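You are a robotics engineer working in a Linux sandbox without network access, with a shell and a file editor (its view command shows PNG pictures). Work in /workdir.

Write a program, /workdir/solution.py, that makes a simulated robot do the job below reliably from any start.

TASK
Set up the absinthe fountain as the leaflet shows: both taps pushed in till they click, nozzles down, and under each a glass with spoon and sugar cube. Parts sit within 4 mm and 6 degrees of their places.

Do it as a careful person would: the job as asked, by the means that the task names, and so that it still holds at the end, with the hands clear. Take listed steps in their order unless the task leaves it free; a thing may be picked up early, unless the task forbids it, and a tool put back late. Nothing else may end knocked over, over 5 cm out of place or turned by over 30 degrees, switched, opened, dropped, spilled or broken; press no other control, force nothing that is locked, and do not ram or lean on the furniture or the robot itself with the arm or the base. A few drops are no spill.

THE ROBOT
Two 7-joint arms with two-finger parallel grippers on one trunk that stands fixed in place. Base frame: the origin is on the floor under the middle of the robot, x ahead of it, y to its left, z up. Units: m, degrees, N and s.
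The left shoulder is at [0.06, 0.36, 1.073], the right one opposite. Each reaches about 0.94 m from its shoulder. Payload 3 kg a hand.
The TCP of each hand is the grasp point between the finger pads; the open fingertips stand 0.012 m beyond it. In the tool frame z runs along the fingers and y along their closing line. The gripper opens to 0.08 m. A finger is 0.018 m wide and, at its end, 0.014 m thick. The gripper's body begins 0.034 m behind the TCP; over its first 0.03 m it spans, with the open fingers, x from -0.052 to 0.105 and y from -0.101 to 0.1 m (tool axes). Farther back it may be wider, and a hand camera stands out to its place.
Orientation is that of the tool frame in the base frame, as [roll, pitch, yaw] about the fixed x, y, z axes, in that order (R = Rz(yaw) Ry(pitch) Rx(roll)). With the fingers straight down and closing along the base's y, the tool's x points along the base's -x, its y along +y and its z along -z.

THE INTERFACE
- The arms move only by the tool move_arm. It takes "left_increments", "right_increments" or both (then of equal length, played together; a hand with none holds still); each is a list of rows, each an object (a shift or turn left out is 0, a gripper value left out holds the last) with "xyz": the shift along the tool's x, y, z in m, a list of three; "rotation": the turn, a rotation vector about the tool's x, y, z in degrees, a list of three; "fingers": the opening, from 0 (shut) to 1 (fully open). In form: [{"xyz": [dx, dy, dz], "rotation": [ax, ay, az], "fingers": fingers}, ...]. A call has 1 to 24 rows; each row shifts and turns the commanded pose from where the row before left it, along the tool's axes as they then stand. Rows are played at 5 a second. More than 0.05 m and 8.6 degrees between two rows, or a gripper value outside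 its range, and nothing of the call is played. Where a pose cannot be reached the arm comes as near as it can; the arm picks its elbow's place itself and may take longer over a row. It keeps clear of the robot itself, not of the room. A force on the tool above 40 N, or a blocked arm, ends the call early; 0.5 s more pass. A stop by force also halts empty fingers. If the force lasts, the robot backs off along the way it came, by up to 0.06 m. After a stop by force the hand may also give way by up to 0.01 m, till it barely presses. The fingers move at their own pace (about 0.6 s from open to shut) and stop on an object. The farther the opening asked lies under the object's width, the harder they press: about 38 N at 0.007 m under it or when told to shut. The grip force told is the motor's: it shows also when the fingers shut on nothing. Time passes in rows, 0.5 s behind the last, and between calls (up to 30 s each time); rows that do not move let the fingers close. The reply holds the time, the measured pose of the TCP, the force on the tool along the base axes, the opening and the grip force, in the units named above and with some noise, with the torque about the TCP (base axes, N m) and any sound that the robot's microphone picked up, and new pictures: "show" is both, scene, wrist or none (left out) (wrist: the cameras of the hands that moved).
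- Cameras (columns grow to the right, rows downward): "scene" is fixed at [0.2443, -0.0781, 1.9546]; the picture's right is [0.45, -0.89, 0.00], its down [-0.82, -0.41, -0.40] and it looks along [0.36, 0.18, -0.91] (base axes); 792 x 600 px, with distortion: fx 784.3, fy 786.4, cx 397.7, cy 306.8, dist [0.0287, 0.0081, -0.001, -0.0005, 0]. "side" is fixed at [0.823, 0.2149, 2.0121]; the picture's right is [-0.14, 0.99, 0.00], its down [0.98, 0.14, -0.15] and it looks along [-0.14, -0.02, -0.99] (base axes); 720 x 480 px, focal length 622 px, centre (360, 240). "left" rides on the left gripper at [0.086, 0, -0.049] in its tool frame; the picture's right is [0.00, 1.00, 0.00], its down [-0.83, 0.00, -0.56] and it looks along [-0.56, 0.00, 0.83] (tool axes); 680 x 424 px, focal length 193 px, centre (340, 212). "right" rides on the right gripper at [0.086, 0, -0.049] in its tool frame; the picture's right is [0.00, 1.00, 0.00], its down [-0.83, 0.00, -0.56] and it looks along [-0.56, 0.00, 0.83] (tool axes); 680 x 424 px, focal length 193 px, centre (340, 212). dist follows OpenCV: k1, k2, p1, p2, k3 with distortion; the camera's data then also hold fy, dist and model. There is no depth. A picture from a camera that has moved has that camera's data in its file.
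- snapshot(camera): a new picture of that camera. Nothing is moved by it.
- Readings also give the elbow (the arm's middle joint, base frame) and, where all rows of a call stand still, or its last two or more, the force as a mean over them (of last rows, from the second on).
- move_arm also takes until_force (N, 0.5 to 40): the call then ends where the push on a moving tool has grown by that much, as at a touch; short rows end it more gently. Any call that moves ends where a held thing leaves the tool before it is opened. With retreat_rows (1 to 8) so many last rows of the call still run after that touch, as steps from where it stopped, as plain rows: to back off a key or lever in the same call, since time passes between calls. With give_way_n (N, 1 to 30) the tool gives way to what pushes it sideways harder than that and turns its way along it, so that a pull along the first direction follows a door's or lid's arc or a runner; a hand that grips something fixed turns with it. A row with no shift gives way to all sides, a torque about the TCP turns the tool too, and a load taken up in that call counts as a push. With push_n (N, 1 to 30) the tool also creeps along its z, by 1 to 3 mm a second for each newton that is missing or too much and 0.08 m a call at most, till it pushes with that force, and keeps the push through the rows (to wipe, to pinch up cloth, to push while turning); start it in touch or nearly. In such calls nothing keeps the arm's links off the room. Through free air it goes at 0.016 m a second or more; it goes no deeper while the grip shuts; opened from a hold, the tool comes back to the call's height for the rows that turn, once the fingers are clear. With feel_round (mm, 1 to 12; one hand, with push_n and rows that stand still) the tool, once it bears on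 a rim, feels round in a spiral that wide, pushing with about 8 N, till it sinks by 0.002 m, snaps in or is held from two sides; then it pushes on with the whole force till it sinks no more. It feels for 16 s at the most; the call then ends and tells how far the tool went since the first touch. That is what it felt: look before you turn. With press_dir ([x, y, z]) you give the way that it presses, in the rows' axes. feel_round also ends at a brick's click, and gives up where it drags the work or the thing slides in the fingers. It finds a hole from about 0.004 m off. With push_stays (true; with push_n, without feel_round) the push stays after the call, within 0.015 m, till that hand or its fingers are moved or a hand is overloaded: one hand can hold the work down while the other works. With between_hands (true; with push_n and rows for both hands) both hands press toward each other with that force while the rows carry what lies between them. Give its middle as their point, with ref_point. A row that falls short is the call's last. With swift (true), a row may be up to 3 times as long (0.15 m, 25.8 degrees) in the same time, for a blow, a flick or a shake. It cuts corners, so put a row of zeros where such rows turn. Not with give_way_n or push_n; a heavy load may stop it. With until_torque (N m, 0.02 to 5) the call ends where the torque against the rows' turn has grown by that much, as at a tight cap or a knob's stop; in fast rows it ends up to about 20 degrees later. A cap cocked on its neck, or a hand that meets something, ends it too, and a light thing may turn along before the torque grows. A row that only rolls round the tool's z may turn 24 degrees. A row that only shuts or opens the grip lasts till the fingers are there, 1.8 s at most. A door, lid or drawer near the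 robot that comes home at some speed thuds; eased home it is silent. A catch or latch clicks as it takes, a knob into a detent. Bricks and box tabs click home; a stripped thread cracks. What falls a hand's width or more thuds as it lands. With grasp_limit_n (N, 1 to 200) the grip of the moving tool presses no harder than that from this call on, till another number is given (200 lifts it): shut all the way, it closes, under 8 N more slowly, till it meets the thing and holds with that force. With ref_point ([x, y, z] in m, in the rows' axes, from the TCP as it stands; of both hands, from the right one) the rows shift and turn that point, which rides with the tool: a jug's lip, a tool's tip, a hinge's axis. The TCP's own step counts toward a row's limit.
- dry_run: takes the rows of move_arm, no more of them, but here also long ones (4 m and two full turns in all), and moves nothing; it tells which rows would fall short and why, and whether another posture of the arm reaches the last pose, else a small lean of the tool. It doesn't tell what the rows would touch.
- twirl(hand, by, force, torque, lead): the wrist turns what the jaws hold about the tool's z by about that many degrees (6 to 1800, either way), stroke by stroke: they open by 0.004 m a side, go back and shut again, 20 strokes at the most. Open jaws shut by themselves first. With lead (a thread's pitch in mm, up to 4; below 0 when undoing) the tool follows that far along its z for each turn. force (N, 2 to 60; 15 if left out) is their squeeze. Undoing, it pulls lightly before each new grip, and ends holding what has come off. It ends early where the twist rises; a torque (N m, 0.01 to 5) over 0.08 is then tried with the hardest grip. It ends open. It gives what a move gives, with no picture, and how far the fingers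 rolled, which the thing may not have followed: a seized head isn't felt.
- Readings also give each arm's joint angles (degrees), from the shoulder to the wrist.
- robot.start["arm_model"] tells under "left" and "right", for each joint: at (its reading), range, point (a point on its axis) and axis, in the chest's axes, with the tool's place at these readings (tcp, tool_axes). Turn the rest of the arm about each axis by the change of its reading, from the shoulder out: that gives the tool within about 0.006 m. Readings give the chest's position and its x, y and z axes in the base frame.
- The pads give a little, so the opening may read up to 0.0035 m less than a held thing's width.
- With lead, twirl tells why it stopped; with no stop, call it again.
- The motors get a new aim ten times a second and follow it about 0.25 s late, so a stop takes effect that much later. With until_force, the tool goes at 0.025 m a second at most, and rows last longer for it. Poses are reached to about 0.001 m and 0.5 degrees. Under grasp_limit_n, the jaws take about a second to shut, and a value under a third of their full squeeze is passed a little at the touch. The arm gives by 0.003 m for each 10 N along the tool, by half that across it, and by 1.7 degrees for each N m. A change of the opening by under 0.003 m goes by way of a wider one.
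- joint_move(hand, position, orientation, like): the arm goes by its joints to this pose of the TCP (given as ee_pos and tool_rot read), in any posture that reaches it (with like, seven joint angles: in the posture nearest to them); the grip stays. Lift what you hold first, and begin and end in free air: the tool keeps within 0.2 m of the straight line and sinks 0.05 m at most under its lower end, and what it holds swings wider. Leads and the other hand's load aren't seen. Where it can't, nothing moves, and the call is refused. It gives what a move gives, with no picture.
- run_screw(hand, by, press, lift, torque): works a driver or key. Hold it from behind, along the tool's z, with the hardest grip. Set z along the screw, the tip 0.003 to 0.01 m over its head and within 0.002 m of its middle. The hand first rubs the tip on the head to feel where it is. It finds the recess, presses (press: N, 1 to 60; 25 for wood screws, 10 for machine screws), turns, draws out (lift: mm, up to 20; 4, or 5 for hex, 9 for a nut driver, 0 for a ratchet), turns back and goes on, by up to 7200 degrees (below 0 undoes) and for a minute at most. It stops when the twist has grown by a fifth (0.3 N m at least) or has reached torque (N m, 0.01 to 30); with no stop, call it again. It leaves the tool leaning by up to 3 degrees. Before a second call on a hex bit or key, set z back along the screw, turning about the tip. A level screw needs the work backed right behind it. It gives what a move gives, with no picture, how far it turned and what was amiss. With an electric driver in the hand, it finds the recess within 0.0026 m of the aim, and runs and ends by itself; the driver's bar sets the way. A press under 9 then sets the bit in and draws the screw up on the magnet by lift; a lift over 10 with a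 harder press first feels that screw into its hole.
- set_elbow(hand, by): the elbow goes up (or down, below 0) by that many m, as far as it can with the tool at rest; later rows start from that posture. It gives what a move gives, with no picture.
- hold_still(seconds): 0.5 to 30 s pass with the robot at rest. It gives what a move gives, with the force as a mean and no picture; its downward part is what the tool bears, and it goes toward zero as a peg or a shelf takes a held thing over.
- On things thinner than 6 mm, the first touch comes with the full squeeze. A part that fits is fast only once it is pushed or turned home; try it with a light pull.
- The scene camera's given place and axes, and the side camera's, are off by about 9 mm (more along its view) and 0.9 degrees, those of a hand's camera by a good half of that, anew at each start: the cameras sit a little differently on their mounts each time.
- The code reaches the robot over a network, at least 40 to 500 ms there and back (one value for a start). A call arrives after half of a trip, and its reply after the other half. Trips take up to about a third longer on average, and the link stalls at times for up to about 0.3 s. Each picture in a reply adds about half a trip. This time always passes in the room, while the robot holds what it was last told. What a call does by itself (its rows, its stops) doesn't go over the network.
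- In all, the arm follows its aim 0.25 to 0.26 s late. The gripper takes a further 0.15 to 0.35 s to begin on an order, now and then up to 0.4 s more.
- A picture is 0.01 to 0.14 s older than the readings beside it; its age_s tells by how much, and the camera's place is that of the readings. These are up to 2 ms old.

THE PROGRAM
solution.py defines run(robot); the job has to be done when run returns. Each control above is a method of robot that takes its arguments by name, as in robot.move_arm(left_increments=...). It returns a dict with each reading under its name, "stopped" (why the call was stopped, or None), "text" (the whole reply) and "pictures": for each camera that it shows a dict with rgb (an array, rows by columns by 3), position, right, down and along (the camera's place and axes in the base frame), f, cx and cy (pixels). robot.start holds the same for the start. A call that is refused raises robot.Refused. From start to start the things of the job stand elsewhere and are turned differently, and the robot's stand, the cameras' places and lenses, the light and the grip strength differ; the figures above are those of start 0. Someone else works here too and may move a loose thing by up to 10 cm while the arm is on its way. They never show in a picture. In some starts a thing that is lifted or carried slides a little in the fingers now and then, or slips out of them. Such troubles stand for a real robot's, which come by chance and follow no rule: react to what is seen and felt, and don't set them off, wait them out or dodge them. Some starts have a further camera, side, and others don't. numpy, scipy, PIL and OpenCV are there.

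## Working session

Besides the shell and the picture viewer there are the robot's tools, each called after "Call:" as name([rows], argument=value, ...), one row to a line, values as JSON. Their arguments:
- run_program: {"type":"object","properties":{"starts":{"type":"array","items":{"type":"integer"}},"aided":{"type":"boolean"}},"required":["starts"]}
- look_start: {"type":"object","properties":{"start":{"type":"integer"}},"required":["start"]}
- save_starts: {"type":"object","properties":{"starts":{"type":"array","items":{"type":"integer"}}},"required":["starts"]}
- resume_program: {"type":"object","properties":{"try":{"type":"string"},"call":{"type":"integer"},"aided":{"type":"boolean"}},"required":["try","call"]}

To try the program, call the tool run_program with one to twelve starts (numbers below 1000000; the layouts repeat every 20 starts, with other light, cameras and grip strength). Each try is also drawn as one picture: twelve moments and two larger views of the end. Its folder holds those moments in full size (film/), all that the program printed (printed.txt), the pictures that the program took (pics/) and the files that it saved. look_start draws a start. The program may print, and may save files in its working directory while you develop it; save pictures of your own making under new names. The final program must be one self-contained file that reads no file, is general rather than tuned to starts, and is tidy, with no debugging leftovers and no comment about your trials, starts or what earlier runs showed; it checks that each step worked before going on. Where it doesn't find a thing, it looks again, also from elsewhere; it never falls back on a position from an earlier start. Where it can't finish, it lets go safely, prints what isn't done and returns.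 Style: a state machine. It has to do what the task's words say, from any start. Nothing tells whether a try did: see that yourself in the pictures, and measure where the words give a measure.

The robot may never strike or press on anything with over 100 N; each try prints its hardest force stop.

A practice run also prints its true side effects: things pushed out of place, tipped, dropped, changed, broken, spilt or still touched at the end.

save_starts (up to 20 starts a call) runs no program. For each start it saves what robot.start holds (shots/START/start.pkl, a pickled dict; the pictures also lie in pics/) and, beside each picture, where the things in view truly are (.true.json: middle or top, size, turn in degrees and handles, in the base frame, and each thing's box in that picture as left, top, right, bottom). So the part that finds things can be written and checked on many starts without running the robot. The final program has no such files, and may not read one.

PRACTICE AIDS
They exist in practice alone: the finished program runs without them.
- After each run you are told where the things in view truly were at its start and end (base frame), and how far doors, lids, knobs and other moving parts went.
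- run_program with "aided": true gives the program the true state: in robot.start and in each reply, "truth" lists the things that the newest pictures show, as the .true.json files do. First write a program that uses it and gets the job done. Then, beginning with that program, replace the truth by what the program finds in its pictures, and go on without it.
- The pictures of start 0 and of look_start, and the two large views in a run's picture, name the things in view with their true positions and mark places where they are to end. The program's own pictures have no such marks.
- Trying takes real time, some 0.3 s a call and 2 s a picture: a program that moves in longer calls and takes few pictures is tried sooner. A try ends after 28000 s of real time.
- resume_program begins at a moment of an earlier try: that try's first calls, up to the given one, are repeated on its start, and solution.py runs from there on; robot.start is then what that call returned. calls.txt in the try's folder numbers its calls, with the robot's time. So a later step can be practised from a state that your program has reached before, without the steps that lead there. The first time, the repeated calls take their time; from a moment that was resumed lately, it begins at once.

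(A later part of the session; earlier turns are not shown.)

```bash
cd /workdir; ls; ls src dev runs; wc -l src/*.py dev/*.py; cat src/a_head.py src/b_parts.py
```

```text
dev
geo.py
pics
runs
shots
solution.py
src
start0
truthlib.py
dev:
ba0.py
dv.py
e1.py
e2.py
e3.py
e4.py
e5.py
handov.py
iktest.py
kin0.py
ov1.py
plantest.py
rect.py
show.py
xlib.py
y1.py
y2.py
y3.py
y4.py

runs:
002_start2
003_start0
004_start0
004_start6
005_start0
006_start0
007_start0
008_start0
009_start0
010_start0
011_start0
012_start0
013_start0
014_start21
014_start22
014_start24
014_start25
014_start26
014_start28
014_start31
014_start33
014_start35
014_start36
015_start0
016_start0
017_start6

src:
a_head.py
b_parts.py
c_vision.py
d_survey.py
d_tfind.py
e_arm.py
f_plan.py
g_hand.py
   99 src/a_head.py
  222 src/b_parts.py
  187 src/c_vision.py
  130 src/d_survey.py
   48 src/d_tfind.py
  219 src/e_arm.py
  194 src/f_plan.py
   99 src/g_hand.py
   48 dev/ba0.py
   58 dev/dv.py
   16 dev/e1.py
   10 dev/e2.py
   14 dev/e3.py
   46 dev/e4.py
   30 dev/e5.py
   19 dev/handov.py
   34 dev/iktest.py
   17 dev/kin0.py
   16 dev/ov1.py
   26 dev/plantest.py
   27 dev/rect.py
   10 dev/show.py
   51 dev/xlib.py
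   27 dev/y1.py
   34 dev/y2.py
   20 dev/y3.py
   20 dev/y4.py
 1721 total
"""Set up the absinthe fountain as its leaflet shows.

The hand cameras are calibrated on a short survey of the table, and the parts
are found by fitting their outlines to the pictures. A state machine then takes
them in the leaflet's order: plan, look, grip, carry, seat, let go, check.
Lengths are in metres, except for the shapes of the parts, which are in mm.
"""
import itertools
from dataclasses import dataclass, field
from functools import cached_property

import cv2
import numpy as np
from scipy import ndimage, signal
from scipy.optimize import least_squares
from scipy.spatial import ConvexHull
from scipy.spatial.transform import Rotation

MM = 1e-3
HANDS = ("left", "right")


# ---------------------------------------------------------------- poses

def pose(position=(0, 0, 0), turn=(0, 0, 0)):
    """A 4 x 4 pose from a position and a rotation vector in degrees."""
    result = np.eye(4)
    result[:3, :3] = Rotation.from_rotvec(turn, degrees=True).as_matrix()
    result[:3, 3] = position
    return result


def upright(position, yaw=0.0):
    return pose(position, (0, 0, yaw))


def tool_pose(position, azimuth=0.0, lean=0.0, flipped=False):
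    """Fingers down, leaning toward the azimuth; the camera trails unless flipped."""
    down = np.diag([1.0, -1, -1, 1] if flipped else [-1.0, 1, -1, 1])
    return upright(position, azimuth) @ pose(turn=(0, -lean, 0)) @ down


def shifted(frame, shift):
    result = frame.copy()
    result[..., :3, 3] += shift
    return result


def raised(frame, height):
    return shifted(frame, (0, 0, height))


def inverse(frame):
    return np.linalg.inv(frame)


def carry(frame, points):
    return points @ frame[:3, :3].T + frame[:3, 3]


def unit(vectors):
    return vectors / np.maximum(np.linalg.norm(vectors, axis=-1, keepdims=True), 1e-12)


def wrap(angle, period=360.0):
    return (angle + period / 2) % period - period / 2


def yaw_of(frame):
    return np.degrees(np.arctan2(frame[1, 0], frame[0, 0]))


def tilt_of(frame):
    return np.degrees(np.arccos(np.clip(frame[2, 2], -1, 1)))


def turn_between(first, second):
    """The rotation vector (degrees, base axes) that takes one pose to another."""
    return Rotation.from_matrix(second[:3, :3] @ first[:3, :3].T).as_rotvec(degrees=True)


def gap(first, second):
    """Distance and angle between two poses."""
    return np.linalg.norm(second[:3, 3] - first[:3, 3]), np.linalg.norm(turn_between(first, second))


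def nudged(frame, shift, turn):
    """A pose shifted along the base axes and turned about its own origin."""
    result = pose(frame[:3, 3] + shift, turn)
    result[:3, :3] = result[:3, :3] @ frame[:3, :3]
    return result


def between(first, second, count):
    """Evenly spaced poses after the first, up to the second."""
    shift, turn = second[:3, 3] - first[:3, 3], turn_between(first, second)
    return [nudged(first, shift * k / count, turn * k / count) for k in range(1, count + 1)]


# ---------------------------------------------------------------- shapes of the parts

def lathe(profile, x=0.0, sides=40):
    """Corners of a solid turned about a vertical axis, from (radius, height) pairs."""
    angles = np.linspace(0, 2 * np.pi, sides, endpoint=False)
    return np.array([(x + r * np.cos(a), r * np.sin(a), z) for r, z in profile for a in angles])


def spindle(profile, z=0.0, sides=24):
    """The same about a level axis along x, from (radius, x) pairs."""
    return lathe(profile, sides=sides)[:, [2, 1, 0]] + (0, 0, z)


def block(layers, x=0.0, y=0.0, corner=0.0):
    """Corners of a stack of rectangles, from (half length, half width, height) layers."""
    arc = np.linspace(0, np.pi / 2, 9 if corner else 1)
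    return np.array([(x + sx * (a - corner + corner * np.cos(t)), y + sy * (b - corner + corner * np.sin(t)), z)
                     for a, b, z in layers for t in arc for sx in (-1, 1) for sy in (-1, 1)])


def plate(outline, thickness):
    """Corners of a flat piece that is symmetric about the x axis."""
    return np.array([(x, side * y, z) for x, y in outline for side in (-1, 1) for z in (0, thickness)])


class Piece:
    """A convex piece with sample points along its edges.

    Its weight says how well those edges show; with none it only hides what is behind it.
    """

    def __init__(self, corners, weight=1.0, hides=True):
        corners = np.unique(corners.round(6), axis=0) * MM
        hull = ConvexHull(corners)
        self.corners, self.hides = corners, hides
        self.planes = np.unique(hull.equations.round(6), axis=0)
        self.middle = corners.mean(0)
        self.reach = np.linalg.norm(corners - self.middle, axis=1).max()
        rows = []
        for face, k in itertools.product(range(len(hull.simplices)), range(3)):
            other = hull.neighbors[face, k]
            normals = hull.equations[[face, other], :3]
            if other < face or normals[0] @ normals[1] > 0.9999 or not weight:
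                continue
            start, end = corners[np.delete(hull.simplices[face], k)]
            length = np.linalg.norm(end - start)
            count = int(np.ceil(length / (1.6 * MM)))
            for share in (np.arange(count) + 0.5) / count:
                rows.append(np.r_[start + share * (end - start), (end - start) / count, normals.ravel(), weight])
        self.samples = np.array(rows).reshape(-1, 13)

    def covers(self, points, eye, margin):
        """Which of the points lie behind this piece, grown by the margin, for an eye."""
        sight = unit(points - eye)
        near = np.linalg.norm(np.cross(sight, self.middle - eye), axis=1) < self.reach + margin
        outside = points[near] @ self.planes[:, :3].T + self.planes[:, 3] - margin
        slope = (eye - points[near]) @ self.planes[:, :3].T
        crossing = -outside / np.where(np.abs(slope) < 1e-9, 1e-9, slope)
        enter = np.where(slope < 0, crossing, 0).max(1, initial=0)
        leave = np.where(slope >= 0, crossing, 1).min(1, initial=1)
        near[near] = enter < leave
        return near


def hoop(radius, z, x=0.0, weight=1.0):
    """Edge samples of a level circle that shows from every side."""
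    count = int(2 * np.pi * radius / 1.6)
    points = lathe([(radius, z)], x, count) * MM
    steps = (np.roll(points, -1, 0) - np.roll(points, 1, 0)) / 2
    return np.c_[points, steps, np.tile((0, 0, 1, 0, 0, -1, weight), (count, 1))]


@dataclass
class Kind:
    """What all parts of one kind share.

    period:  the turn after which it looks the same (0 for a round part)
    stands:  the height of its origin over the table as it is laid out
    level:   the height of the level edges by which it is searched for
    tint:    the colour that it has at its marks
    bulk:    (x, half length, half width, corner radius, bottom, top) prisms to keep clear of
    """
    name: str
    pieces: list
    period: float
    level: float
    bulk: list
    hoops: list = field(default_factory=list)
    tint: str = ""
    marks: list = field(default_factory=list)
    stands: float = 0.0

    def __post_init__(self):
        self.samples = np.vstack([piece.samples for piece in self.pieces] + self.hoops)
        self.corners = np.vstack([piece.corners for piece in self.pieces])
        self.marks = np.array(self.marks) * MM
        self.middle = (self.corners.min(0) + self.corners.max(0)) / 2
        self.reach = np.linalg.norm(self.corners - self.middle, axis=1).max()

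    def covers(self, points, eye, margin):
        hidden = np.zeros(len(points), bool)
        for piece in self.pieces:
            if piece.hides:
                hidden[~hidden] = piece.covers(points[~hidden], eye, margin)
        return hidden

    def outline(self, eye):
        """Points, steps along the edge and weights of the edges that an eye sees."""
        points, first, second = self.samples[:, :3], self.samples[:, 6:9], self.samples[:, 9:12]
        faces_first = np.einsum("ij,ij->i", eye - points, first) > 0
        faces_second = np.einsum("ij,ij->i", eye - points, second) > 0
        rim = faces_first != faces_second
        crease = faces_first & faces_second & (np.einsum("ij,ij->i", first, second) < 0.65)
        shown = np.flatnonzero(rim | crease)
        shown = shown[~self.covers(points[shown], eye, -0.3 * MM)]
        return points[shown], self.samples[shown, 3:6], self.samples[shown, 12] * np.where(rim[shown], 1, 0.5)


def column(radius, bottom, top, x=0.0):
    return x, radius, radius, radius, bottom, top


RING = 98.0         # from the middle of the base to a glass, and to the nozzle above it
SOCKET_HEIGHT = 58.6
SOCKET_MOUTH = 66.0

BASE = Kind(
    "base",
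    [Piece(block([(145, 65, 0), (145, 65, 16)], corner=40), 0.4),
     Piece(block([(11.5, 7, 16), (11.5, 7, 35), (9, 4.5, 40)]))],
    period=180, level=16, bulk=[(0, 145, 65, 40, 0, 18), (0, 12, 7, 0, 16, 40)],
    hoops=[hoop(radius, 18, x) for radius in (30.5, 34) for x in (-RING, RING)],
    tint="green", marks=[(x, y, 16) for x in (-120, -45, 45, 120) for y in (-45, 45)])
STEM = Kind(
    "stem",
    [Piece(lathe([(27, 0), (18, 28), (9, 37)])), Piece(lathe([(9, 37), (8.5, 111)])),
     Piece(lathe([(9, 70), (12, 77), (9, 84)])), Piece(lathe([(8.5, 111), (20, 122), (20, 125)])),
     Piece(block([(11, 6.5, 125), (11, 6.5, 142), (9.5, 5, 145)]), 2)],
    period=180, level=125,
    bulk=[column(27, 0, 35), column(12, 35, 112), column(20, 112, 125), (0, 11, 7, 0, 125, 145)],
    tint="brass", marks=[(0, 0, 137)])
GLOBE = Kind(
    "globe",
    [Piece(lathe([(26, 0), (21, 24)]), 0.5),
     Piece(lathe([(21, 24), (44, 37), (50, 46), (50, 90), (44, 104), (27, 123)]), 0.4, hides=False),
     Piece(lathe([(29, 125), (29, 135)]))]
    + [Piece(spindle([(9, side * 50), (9, side * SOCKET_MOUTH)], SOCKET_HEIGHT), 2) for side in (-1, 1)],
    period=180, level=135,
    bulk=[column(26, 0, 26), column(42, 26, 36), column(50, 36, 102), column(41, 102, 115), column(30, 115, 135),
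          (0, SOCKET_MOUTH, 9, 0, 48, 66)],
    tint="brass", marks=[(side * 58, 0, SOCKET_HEIGHT) for side in (-1, 1)])
BASKET = Kind(
    "basket",
    [Piece(lathe([(19, 0), (24, 7), (24, 65)])), Piece(lathe([(28.5, 65), (28.5, 77)]))],
    period=0, level=77, bulk=[column(24, 0, 65), column(29, 65, 77)], hoops=[hoop(22.5, 77)],
    tint="pale", marks=[(x, y, 40) for x, y in ((-12, 0), (12, 0), (0, -12), (0, 12))])
LID = Kind(
    "lid",
    [Piece(lathe([(20, 0), (21, 7)]), 0.5), Piece(lathe([(30, 7), (30, 10), (18, 16), (4, 19)])),
     Piece(lathe([(4, 19), (4, 26)])), Piece(lathe([(5, 26), (8.5, 29), (8.5, 38), (4.5, 43)]), 2)],
    period=0, level=10, bulk=[column(21, 0, 7), column(30, 7, 14), column(18, 14, 19), column(9, 19, 43)],
    tint="brass", marks=[(0, 0, 34)])
GLASS = Kind(
    "glass",
    [Piece(lathe([(27, 0), (27, 3)]), hides=False), Piece(lathe([(15, 50), (28.5, 94)]), 0.4),
     Piece(lathe([(12, 24), (19, 30), (19, 42), (15, 50)]), 0.2),
     Piece(lathe([(30, 95), (30, 99)]), hides=False)],
    period=0, level=99,
    bulk=[column(27, 0, 5), column(20, 5, 62), column(25, 62, 80), column(30, 80, 99)], hoops=[hoop(27, 99)],
    tint="green", marks=lathe([(28.5, 97)], sides=16))
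SPOON = Kind(
    "spoon",
    [Piece(plate([(44, 0), (26, 12.5), (6, 17.5), (-20, 17), (-42, 4)], 2)),
     Piece(plate([(-30, 4), (-99, 5), (-104, 0)], 2))],
    period=360, level=2, stands=17, bulk=[(0, 44, 18, 17, 0, 2), (-72, 32, 5, 0, 0, 2)],
    tint="pale", marks=[(x, 0, 2) for x in (-80, -55, -23, -3, 17)])
CUBE = Kind(
    "cube", [Piece(block([(8, 8, 0), (8, 8, 16)]))],
    period=90, level=16, bulk=[(0, 8, 8, 0, 0, 16)], tint="pale", marks=[(0, 0, 12)])
TAP = Kind(
    "tap",
    [Piece(lathe([(7.5, -10), (7.5, 9), (6, 11)], sides=24)),
     Piece(block([(3, 5, 11), (3, 12, 20), (3, 12, 29)]), 1.5),
     Piece(spindle([(8.1, 7), (8.1, 31.5)], sides=6)),
     Piece(spindle([(4.6, 31.5), (4.6, 40.5), (3, 43.5)])),
     Piece(lathe([(4, -30), (4, -10)], sides=24))],
    period=360, level=4, stands=36,
    bulk=[column(8, -10, 11), (0, 3, 12, 0, 11, 29), (19, 12.5, 7, 0, -8, 8), (37, 6.5, 5, 0, -5, 5),
          column(4, -30, -10)],
    tint="brass", marks=[(x, 0, 0) for x in (0, 12, 24, 36)])
TAP_BLOCK = Kind(
    "tap block", [Piece(block([(85, 32, 0), (85, 32, 26)]))],
    period=180, level=26, bulk=[(0, 85, 32, 0, 0, 26)],
    tint="wood", marks=[(x, y, 26) for x in (-75, -20, 20, 75) for y in (-22, 22)])
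SPOON_REST = Kind(
    "spoon rest",
    [Piece(block([(55, 40, 0), (55, 40, 4)]))] + [Piece(block([(55, 4, 4), (55, 4, 17)], y=y)) for y in (-34, 34)],
    period=180, level=17, bulk=[(0, 55, 40, 0, 0, 17)],
    tint="wood", marks=[(x, y, 10) for x in (-8, 8) for y in (-34, -15, 15, 34)])
DISH = Kind(
    "dish", [Piece(block([(62.5, 32.5, 0), (62.5, 32.5, 9)], corner=10), hides=False)],
    period=180, level=9, bulk=[(0, 63, 33, 10, 0, 9)],
    tint="dark", marks=[(x, y, 5) for x in (-45, 0, 45) for y in (-18, 18)])

FINGER = Kind(
    "finger",
    [Piece(block([(9, 7, -9), (9, 7, 12)], y=7), 0),
     Piece(np.vstack([block([(9, 6, -5)], y=9), block([(11, 9, -34)], y=18)]), 0)],
    period=360, level=0, bulk=[])


@dataclass(eq=False)
class Part:
    kind: Kind
    frame: np.ndarray
    placed: bool = False

    @property
    def position(self):
        return self.frame[:3, 3]
```

```bash
cd /workdir; cat src/c_vision.py src/d_survey.py src/d_tfind.py
```

```text
# ---------------------------------------------------------------- seeing

CAMERA_MOUNT = np.array([[0, -0.8272, -0.5619, 0.0861],
                         [1, 0, 0, 0],
                         [0, -0.5619, 0.8272, -0.0495],
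                         [0, 0, 0, 1]])
CAMERA_MOUNT[:3, :3] = Rotation.from_matrix(CAMERA_MOUNT[:3, :3]).as_matrix()


def sample(image, pixels):
    """Bilinear samples of an image at an array of (column, row) positions."""
    flat = pixels.reshape(-1, 2).astype(np.float32)
    padded = np.pad(flat, ((0, -len(flat) % 256 + 256), (0, 0))).reshape(-1, 256, 2)
    values = cv2.remap(image, padded, None, cv2.INTER_LINEAR, borderMode=cv2.BORDER_REPLICATE)
    return values.reshape(-1, *image.shape[2:])[:len(flat)].reshape(pixels.shape[:-1] + image.shape[2:])


class View:
    """One picture of a hand camera, with the place of the camera and of the hand."""

    def __init__(self, hand, picture, tool, opening, correction):
        self.hand, self.rgb, self.tool, self.opening = hand, picture["rgb"], tool, opening
        self.focal = picture["f"]
        self.centre = np.array([picture["cx"], picture["cy"]]) - 0.5
        self.frame = tool @ CAMERA_MOUNT @ correction
        self.colour = cv2.GaussianBlur(self.rgb.astype(np.float32), (0, 0), 0.6)
        shade = self.colour.mean(2, keepdims=True)
        stressed = shade + 2 * (self.colour - shade)
        light = cv2.GaussianBlur(shade, (0, 0), 5)[..., None] + 25
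        self.slopes = [cv2.Sobel(stressed, cv2.CV_32F, *order, scale=0.125) / light for order in ((1, 0), (0, 1))]

    @property
    def eye(self):
        return self.frame[:3, 3]

    @cached_property
    def open_sight(self):
        """A picture that is 0 where the hand itself is in the way, else 1."""
        height, width = self.rgb.shape[:2]
        pixels = np.stack(np.meshgrid(np.arange(1.5, width, 4), np.arange(1.5, height, 4)), -1)
        hidden = self.hidden(self.eye + self.rays(pixels.reshape(-1, 2)), []).reshape(pixels.shape[:2])
        return cv2.resize(np.float32(~ndimage.binary_dilation(hidden)), (width, height))

    @cached_property
    def tints(self):
        """How well each pixel fits each tint, from 0 to 1, taking the table as grey."""
        shade = self.colour.mean(2)
        hues = self.colour / (shade[..., None] + 5)
        bright = (shade > np.percentile(shade, 60)) & (shade < 250) & (self.open_sight > 0.5)
        red, green, blue = np.moveaxis(hues / np.median(hues[bright], axis=0), -1, 0)
        contrast = np.log((shade + 10) / (cv2.medianBlur(shade.astype(np.uint8), 41) + 10.0))
        found = {"brass": (green - blue - 0.2) * 4, "green": (green - red - 0.05) * 6, "wood": (red - blue - 0.2) * 5,
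                 "pale": (contrast - 0.05) * 5, "dark": (-contrast - 0.1) * 4}
        return {name: np.clip(image, 0, 1).astype(np.float32) for name, image in found.items()}

    @cached_property
    def grain(self):
        """The products of the slopes, summed over the colours."""
        u, v = self.slopes
        return np.dstack([(u * u).mean(2), (u * v).mean(2), (v * v).mean(2)])

    def project(self, points):
        """Pixels of points, and whether they lie in the picture."""
        local = (points - self.eye) @ self.frame[:3, :3]
        pixels = self.centre + self.focal * local[..., :2] / np.maximum(local[..., 2:], 1e-3)
        limit = np.array(self.rgb.shape[1::-1]) - 4
        return pixels, (local[..., 2] > 0.01) & (pixels > 3).all(-1) & (pixels < limit).all(-1)

    def rays(self, pixels):
        local = np.c_[(pixels - self.centre) / self.focal, np.ones(len(pixels))]
        return unit(local @ self.frame[:3, :3].T)

    def fingers(self):
        return [Part(FINGER, self.tool @ upright((0, 0, 0), yaw) @ pose((0, self.opening / 2, 0))) for yaw in (0, 180)]

    def hidden(self, points, others):
        """Which points are behind other parts, the fingers or the gripper's body."""
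        local = carry(inverse(self.tool), points)
        eye = carry(inverse(self.tool), self.eye)
        hidden = (local[:, 2] - eye[2]) < 0.17 * (eye[0] - local[:, 0])
        sight = unit(points - self.eye)
        for part in self.fingers() + list(others):
            middle = carry(part.frame, part.kind.middle) - self.eye
            near = ~hidden & (np.linalg.norm(np.cross(sight, middle), axis=1) < part.kind.reach + 2 * MM)
            if near.any():
                back = inverse(part.frame)
                margin = 1.2 * MM if part.kind is FINGER else 0.3 * MM
                hidden[near] = part.kind.covers(carry(back, points[near]), carry(back, self.eye), margin)
        return hidden

    def edge_strength(self, pixels, normals):
        """The change of colour across an edge with these normals, less that along it."""
        gx, gy = (sample(slope, pixels) for slope in self.slopes)
        nx, ny = normals[..., :1], normals[..., 1:]
        across = np.sqrt(((gx * nx + gy * ny) ** 2).mean(-1))
        along = np.sqrt(((gx * ny - gy * nx) ** 2).mean(-1))
        return np.maximum(across - along, 0)


class Edges:
    """The outline of a part in some views, and the edges of the pictures on both sides of it."""

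    STEP = 0.5

    def __init__(self, kind, frame, views, others, span):
        self.offsets = np.arange(-span, span + self.STEP / 2, self.STEP)
        found = [self.in_view(kind, frame, view, others) for view in views]
        self.strength, self.motion, self.weights = (np.concatenate(column) for column in zip(*found))
        self.votes = self.strength / (self.strength + 0.04)

    def in_view(self, kind, frame, view, others):
        points, steps, weights = kind.outline(carry(inverse(frame), view.eye))
        points, steps = carry(frame, points), steps @ frame[:3, :3].T
        pixels, inside = view.project(points)
        along = view.project(points + steps)[0] - pixels
        lengths = np.linalg.norm(along, axis=1)
        keep = np.flatnonzero(inside)
        stride = max(1, int(1.5 / np.median(lengths[keep]))) if len(keep) else 1
        keep = keep[::stride]
        keep = keep[~view.hidden(points[keep], others)]
        points, pixels = points[keep], pixels[keep]
        normals = unit(along[keep])[:, ::-1] * (1, -1)
        strength = view.edge_strength(pixels[:, None] + self.offsets[:, None] * normals[:, None], normals[:, None])
        depth = (points - view.eye) @ view.frame[:3, 2]
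        slant = np.einsum("ij,ij->i", normals, pixels - view.centre)
        by_shift = (np.c_[view.focal * normals, -slant] / depth[:, None]) @ view.frame[:3, :3].T
        by_turn = np.radians(np.cross(points - frame[:3, 3], by_shift))
        return strength, np.c_[by_shift * MM, by_turn], weights[keep] * np.minimum(lengths[keep], 4) * stride

    def support(self, moves):
        """How well the pictures bear out the outline after each of these moves (mm, degrees)."""
        index = np.rint((moves @ self.motion.T - self.offsets[0]) / self.STEP).astype(int)
        votes = self.votes[np.arange(len(self.votes)), np.clip(index, 0, len(self.offsets) - 1)]
        return np.where((index >= 0) & (index < len(self.offsets)), votes, self.votes.mean()) @ self.weights

    def match(self):
        """From 0 to 1: how much more edge there is on the outline than beside it."""
        on = self.votes[:, np.abs(self.offsets) <= 0.5].max(1)
        beside = self.votes[:, np.abs(self.offsets) >= 2.5].mean(1)
        return (on - beside) @ self.weights / (self.weights.sum() + 15)

    def peaks(self, expected, width):
        """The offset of the likeliest edge at each sample, and the trust in it."""
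        middle = self.strength[:, 1:-1]
        tops = (middle >= self.strength[:, :-2]) & (middle > self.strength[:, 2:])
        nearness = np.exp(-0.5 * ((self.offsets[1:-1] - expected[:, None]) / width) ** 2)
        merit = tops * self.votes[:, 1:-1] * nearness
        rows, best = np.arange(len(merit)), merit.argmax(1)
        before, top, after = (self.strength[rows, best + k] for k in range(3))
        fraction = np.clip(0.5 * (before - after) / np.minimum(before - 2 * top + after, -1e-9), -0.5, 0.5)
        return self.offsets[best + 1] + self.STEP * fraction, merit[rows, best] * self.weights

    def settle(self, freedom, start):
        """The move, as shares of the freedoms, that lays the outline on the nearest edges."""
        motion, shares = self.motion @ freedom.T, start
        for width in (1.5, 1.2, 1.0, 0.8, 0.8):
            offsets, trust = self.peaks(motion @ shares, width)
            information = motion.T @ (trust[:, None] * motion) + 2 * np.eye(len(shares))
            shares = np.linalg.solve(information, motion.T @ (trust * offsets) + 2 * start)
        return shares


def level_freedom(kind, shift, turn):
    """The moves (mm, degrees) open to a part that stands on something level."""
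    return np.array([[shift, 0, 0, 0, 0, 0], [0, shift, 0, 0, 0, 0]] + [[0, 0, 0, 0, 0, turn]] * bool(kind.period))


def fit(kind, frame, views, others, freedom, steps=7):
    """Move a part within its freedoms onto the edges; gives its pose and the match."""
    def moved(frame, shares):
        move = shares @ freedom
        return nudged(frame, move[:3] * MM, move[3:])

    edges = Edges(kind, frame, views, others, 12)
    if edges.weights.sum() < 10:
        return frame, 0.0
    trials = np.array(list(itertools.product(np.linspace(-1, 1, steps), repeat=len(freedom))))
    best = trials[np.argmax(edges.support(trials @ freedom) * (1 - 0.02 * (trials ** 2).sum(1)))]
    frame = moved(frame, best)
    for _ in range(2):
        edges = Edges(kind, frame, views, others, 5)
        if edges.weights.sum() < 10:
            return frame, 0.0
        frame = moved(frame, edges.settle(freedom, np.zeros(len(freedom))))
    return frame, Edges(kind, frame, views, others, 5).match()


# ---------------------------------------------------------------- calibrating the cameras, measuring the room

def matched_features(views):
    """For each pair of views: their numbers and the pixels of what both show."""
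    sift, found = cv2.SIFT_create(contrastThreshold=0.01), []
    for view in views:
        points, looks = sift.detectAndCompute(cv2.cvtColor(view.rgb, cv2.COLOR_RGB2GRAY), None)
        found.append((np.array([point.pt for point in points]) - 0.25, np.sqrt(looks / looks.sum(1, keepdims=True))))
    pairs = []
    for i, j in itertools.combinations(range(len(views)), 2):
        nearest = cv2.BFMatcher().knnMatch(found[i][1], found[j][1], 2)
        indices = np.array([(a.queryIdx, a.trainIdx) for a, b in nearest if a.distance < 0.8 * b.distance], int)
        first, second = (found[k][0][column] for k, column in zip((i, j), indices.reshape(-1, 2).T))
        moved = np.linalg.norm(first - second, axis=1) > 3
        pairs.append((i, j, first[moved], second[moved]))
    return pairs


def ray_misses(first, second, first_pixels, second_pixels):
    """By how many pixels the rays through matched features miss each other."""
    a, b = first.rays(first_pixels), second.rays(second_pixels)
    baseline = second.eye - first.eye
    normal_a, normal_b = np.cross(baseline, b), np.cross(a, baseline)
    slopes = [normal @ view.frame[:3, :2] * (rays @ view.frame[:3, 2:3]) / view.focal
              for normal, rays, view in ((normal_a, a, first), (normal_b, b, second))]
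    return np.einsum("ij,ij->i", a, normal_a) / np.linalg.norm(np.hstack(slopes), axis=1)


def calibrate(views):
    """Find how each camera really sits on its hand; gives the corrections and a cloud of points."""
    def corrections(values):
        return {hand: pose(row[:3] * MM, row[3:]) for hand, row in zip(HANDS, values.reshape(2, 6))}

    def misses(values):
        by_hand = corrections(values)
        for view in views:
            view.frame = view.tool @ CAMERA_MOUNT @ by_hand[view.hand]
        return [ray_misses(views[i], views[j], a, b) for i, j, a, b in pairs]

    pairs, values = matched_features(views), np.zeros(12)
    spread = np.tile((20, 20, 20, 2, 2, 2), 2)
    for limit in (10, 4, 1.5, 1.0):
        pairs = [(i, j, a[abs(miss) < limit], b[abs(miss) < limit]) for (i, j, a, b), miss in zip(pairs, misses(values))]
        pairs = [pair for pair in pairs if len(pair[2]) >= 8]
        values = least_squares(lambda trial: np.concatenate(misses(trial) + [trial / spread]), values,
                               loss="cauchy", f_scale=limit / 4).x
    misses(values)
    cloud = []
    for i, j, first_pixels, second_pixels in pairs:
        a, b = views[i].rays(first_pixels), views[j].rays(second_pixels)
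        normal = np.cross(a, b)
        size = np.einsum("ij,ij->i", normal, normal)
        reach = np.einsum("ij,ij->i", np.cross(views[j].eye - views[i].eye, b), normal) / np.maximum(size, 1e-9)
        cloud.append((views[i].eye + reach[:, None] * a)[(size > 0.03) & (reach > 0.05) & (reach < 0.8)])
    return corrections(values), np.vstack(cloud), values


def table_height(cloud):
    """The lowest level at which many points lie."""
    heights = np.sort(cloud[(cloud[:, 2] > 0.5) & (cloud[:, 0] > 0.4), 2])
    crowd = np.searchsorted(heights, heights + 2.5 * MM) - np.searchsorted(heights, heights - 2.5 * MM)
    low = heights[np.argmax(crowd > 0.3 * crowd.max())]
    level = heights[np.argmax(crowd * (heights < low + 8 * MM))]
    return np.median(heights[np.abs(heights - level) < 3 * MM])


def leaflet_pose(cloud, table):
    """The middle of the largest steep plane of points; its z axis faces the robot."""
    points, random = cloud[cloud[:, 2] > table + 0.02], np.random.default_rng(0)
    trios = points[random.integers(len(points), size=(300, 3))]
    normals = unit(np.cross(trios[:, 1] - trios[:, 0], trios[:, 2] - trios[:, 0]))
    close = np.abs(normals @ points.T - np.einsum("ij,ij->i", normals, trios[:, 0])[:, None]) < 3 * MM
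    points = points[close[np.argmax(close.sum(1) * (np.abs(normals[:, 0]) > 0.5))]]
    normal = np.linalg.svd(points - points.mean(0), full_matrices=False)[2][2]
    normal *= -np.sign(normal[0])
    across = unit(np.cross(normal, (0, 0, 1)))
    frame = pose(points.mean(0))
    frame[:3, :3] = np.transpose([np.cross(across, normal), across, normal])
    sideways = np.percentile(carry(inverse(frame), points)[:, 1], (1, 99)).mean()
    return frame @ pose(((table - frame[2, 3]) / frame[2, 0] + 0.15, sideways, 0))


class TopView:
    """The pictures laid onto a level plane: what lies at that height comes out alike in all of them."""

    CELL = 1.5 * MM

    def __init__(self, views, height, low, high):
        self.views = views
        self.xs, self.ys = (np.arange(a, b, self.CELL, dtype=np.float32) for a, b in zip(low, high))
        self.maps, weights = [], []
        for view in views:
            frame = view.frame.astype(np.float32)
            sight = self.xs[:, None] - frame[0, 3], self.ys - frame[1, 3], np.float32(height) - frame[2, 3]
            right, down, depth = (sum(a * b for a, b in zip(sight, axis)) for axis in frame[:3, :3].T)
            scale = np.float32(view.focal) / np.maximum(depth, 1e-3)
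            self.maps.append((right * scale + np.float32(view.centre[0]), down * scale + np.float32(view.centre[1])))
            weights.append(cv2.remap(view.open_sight, *self.maps[-1], cv2.INTER_LINEAR) * (depth > 0.01)
                           * max(-sight[2], 0) / sum(part ** 2 for part in sight) ** 1.25)
        self.weights = np.array(weights) / (sum(weights) + 2)

    def tint(self, name):
        return sum(weight * cv2.remap(view.tints[name], *maps, cv2.INTER_LINEAR)
                   for view, maps, weight in zip(self.views, self.maps, self.weights))

    def edges(self):
        """Complex numbers that hold how clear an edge is and twice the angle of its normal."""
        total = 0
        for view, maps, weight in zip(self.views, self.maps, self.weights):
            uu, uv, vv = np.moveaxis(cv2.remap(view.grain, *maps, cv2.INTER_LINEAR), -1, 0)
            u, v = (np.gradient(grid, axis=0) + 1j * np.gradient(grid, axis=1) for grid in maps)
            size = uu * np.abs(u) ** 2 + 2 * uv * (u * v.conj()).real + vv * np.abs(v) ** 2
            strength = np.sqrt(uu + vv)
            total += (uu * u * u + 2 * uv * u * v + vv * v * v) * (weight * strength / (strength + 0.04) / (size + 1e-9))
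        return total


def measure_room(views, cloud):
    def clearest(places, strength, low, high):
        return float(places[np.argmax(ndimage.uniform_filter1d(strength, 3) * (places > low) * (places < high))])

    table = table_height(cloud)
    leaflet = leaflet_pose(cloud, table)
    back = carry(leaflet, np.array([-0.15, 0, 0]))[0]
    top = TopView(views, table, (0.3, -0.8), (back, 1.0))
    edges = top.edges().real
    return Room(table, clearest(top.xs, edges.mean(1), 0.3, back - 0.25), back,
                clearest(top.ys, -edges.mean(0), -0.8, -0.1), clearest(top.ys, -edges.mean(0), 0.4, 1.0), leaflet)


# ---------------------------------------------------------------- finding the parts

def best_views(kind, frame, views, count):
    """The views that show a part from nearest."""
    points = carry(frame, kind.corners[::max(1, len(kind.corners) // 24)])

    def merit(view):
        pixels, inside = view.project(points)
        return (inside * sample(view.open_sight, pixels)).mean() / np.linalg.norm(points.mean(0) - view.eye)

    return sorted(views, key=merit, reverse=True)[:count]


def tint_match(kind, frame, views, others):
    """From 0 to 1: how well the colour at the marks of a part fits it."""
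    points, seen = carry(frame, kind.marks), []
    for view in views:
        pixels, inside = view.project(points)
        seen += list(sample(view.tints[kind.tint], pixels)[inside & ~view.hidden(points, others)])
    return sum(seen) / (len(seen) + 1)


def likely_places(kind, views, height, low, high, count):
    """Poses at which the level edges and the colour speak for a part whose origin is at that height."""
    top = TopView(views, height + kind.level * MM, low, high)
    edges, tint = top.edges(), TopView(views, height + kind.marks[0, 2], low, high).tint(kind.tint)
    points, steps, _ = kind.outline(np.array([0, 0, 10.0]))
    level = (np.abs(points[:, 2] - kind.level * MM) < 5 * MM) & (np.abs(steps[:, 2]) < 0.3 * MM)
    points, steps, marks = (array @ (1, 1j, 0) for array in (points[level], steps[level], kind.marks))
    extent = np.abs(np.r_[points, marks]).max()
    radius = int(extent / top.CELL) + 4

    def spread(field, places, values):
        stencil = np.zeros((2 * radius + 1,) * 2, field.dtype)
        cells = tuple(np.rint(radius - part / top.CELL).astype(int) for part in (places.real, places.imag))
        np.add.at(stencil, cells, values / np.abs(values).sum())
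        return signal.fftconvolve(field, ndimage.gaussian_filter(stencil, 0.7), "same").real

    yaws = np.arange(0, kind.period or 1, min(0.25 / extent, 15))
    scores = np.array([spread(edges, points * turn, -np.conj(steps * turn) ** 2 / np.abs(steps))
                       + 0.25 * spread(tint, marks * turn, np.ones(len(marks)))
                       for turn in np.exp(1j * np.radians(yaws))])
    best = scores.max(0)
    cells = np.argwhere(best == ndimage.maximum_filter(best, 13))
    cells = cells[np.argsort(-best[tuple(cells.T)])[:count]]
    return [(upright((top.xs[i], top.ys[j], height), yaws[scores[:, i, j].argmax()]), best[i, j]) for i, j in cells]
```

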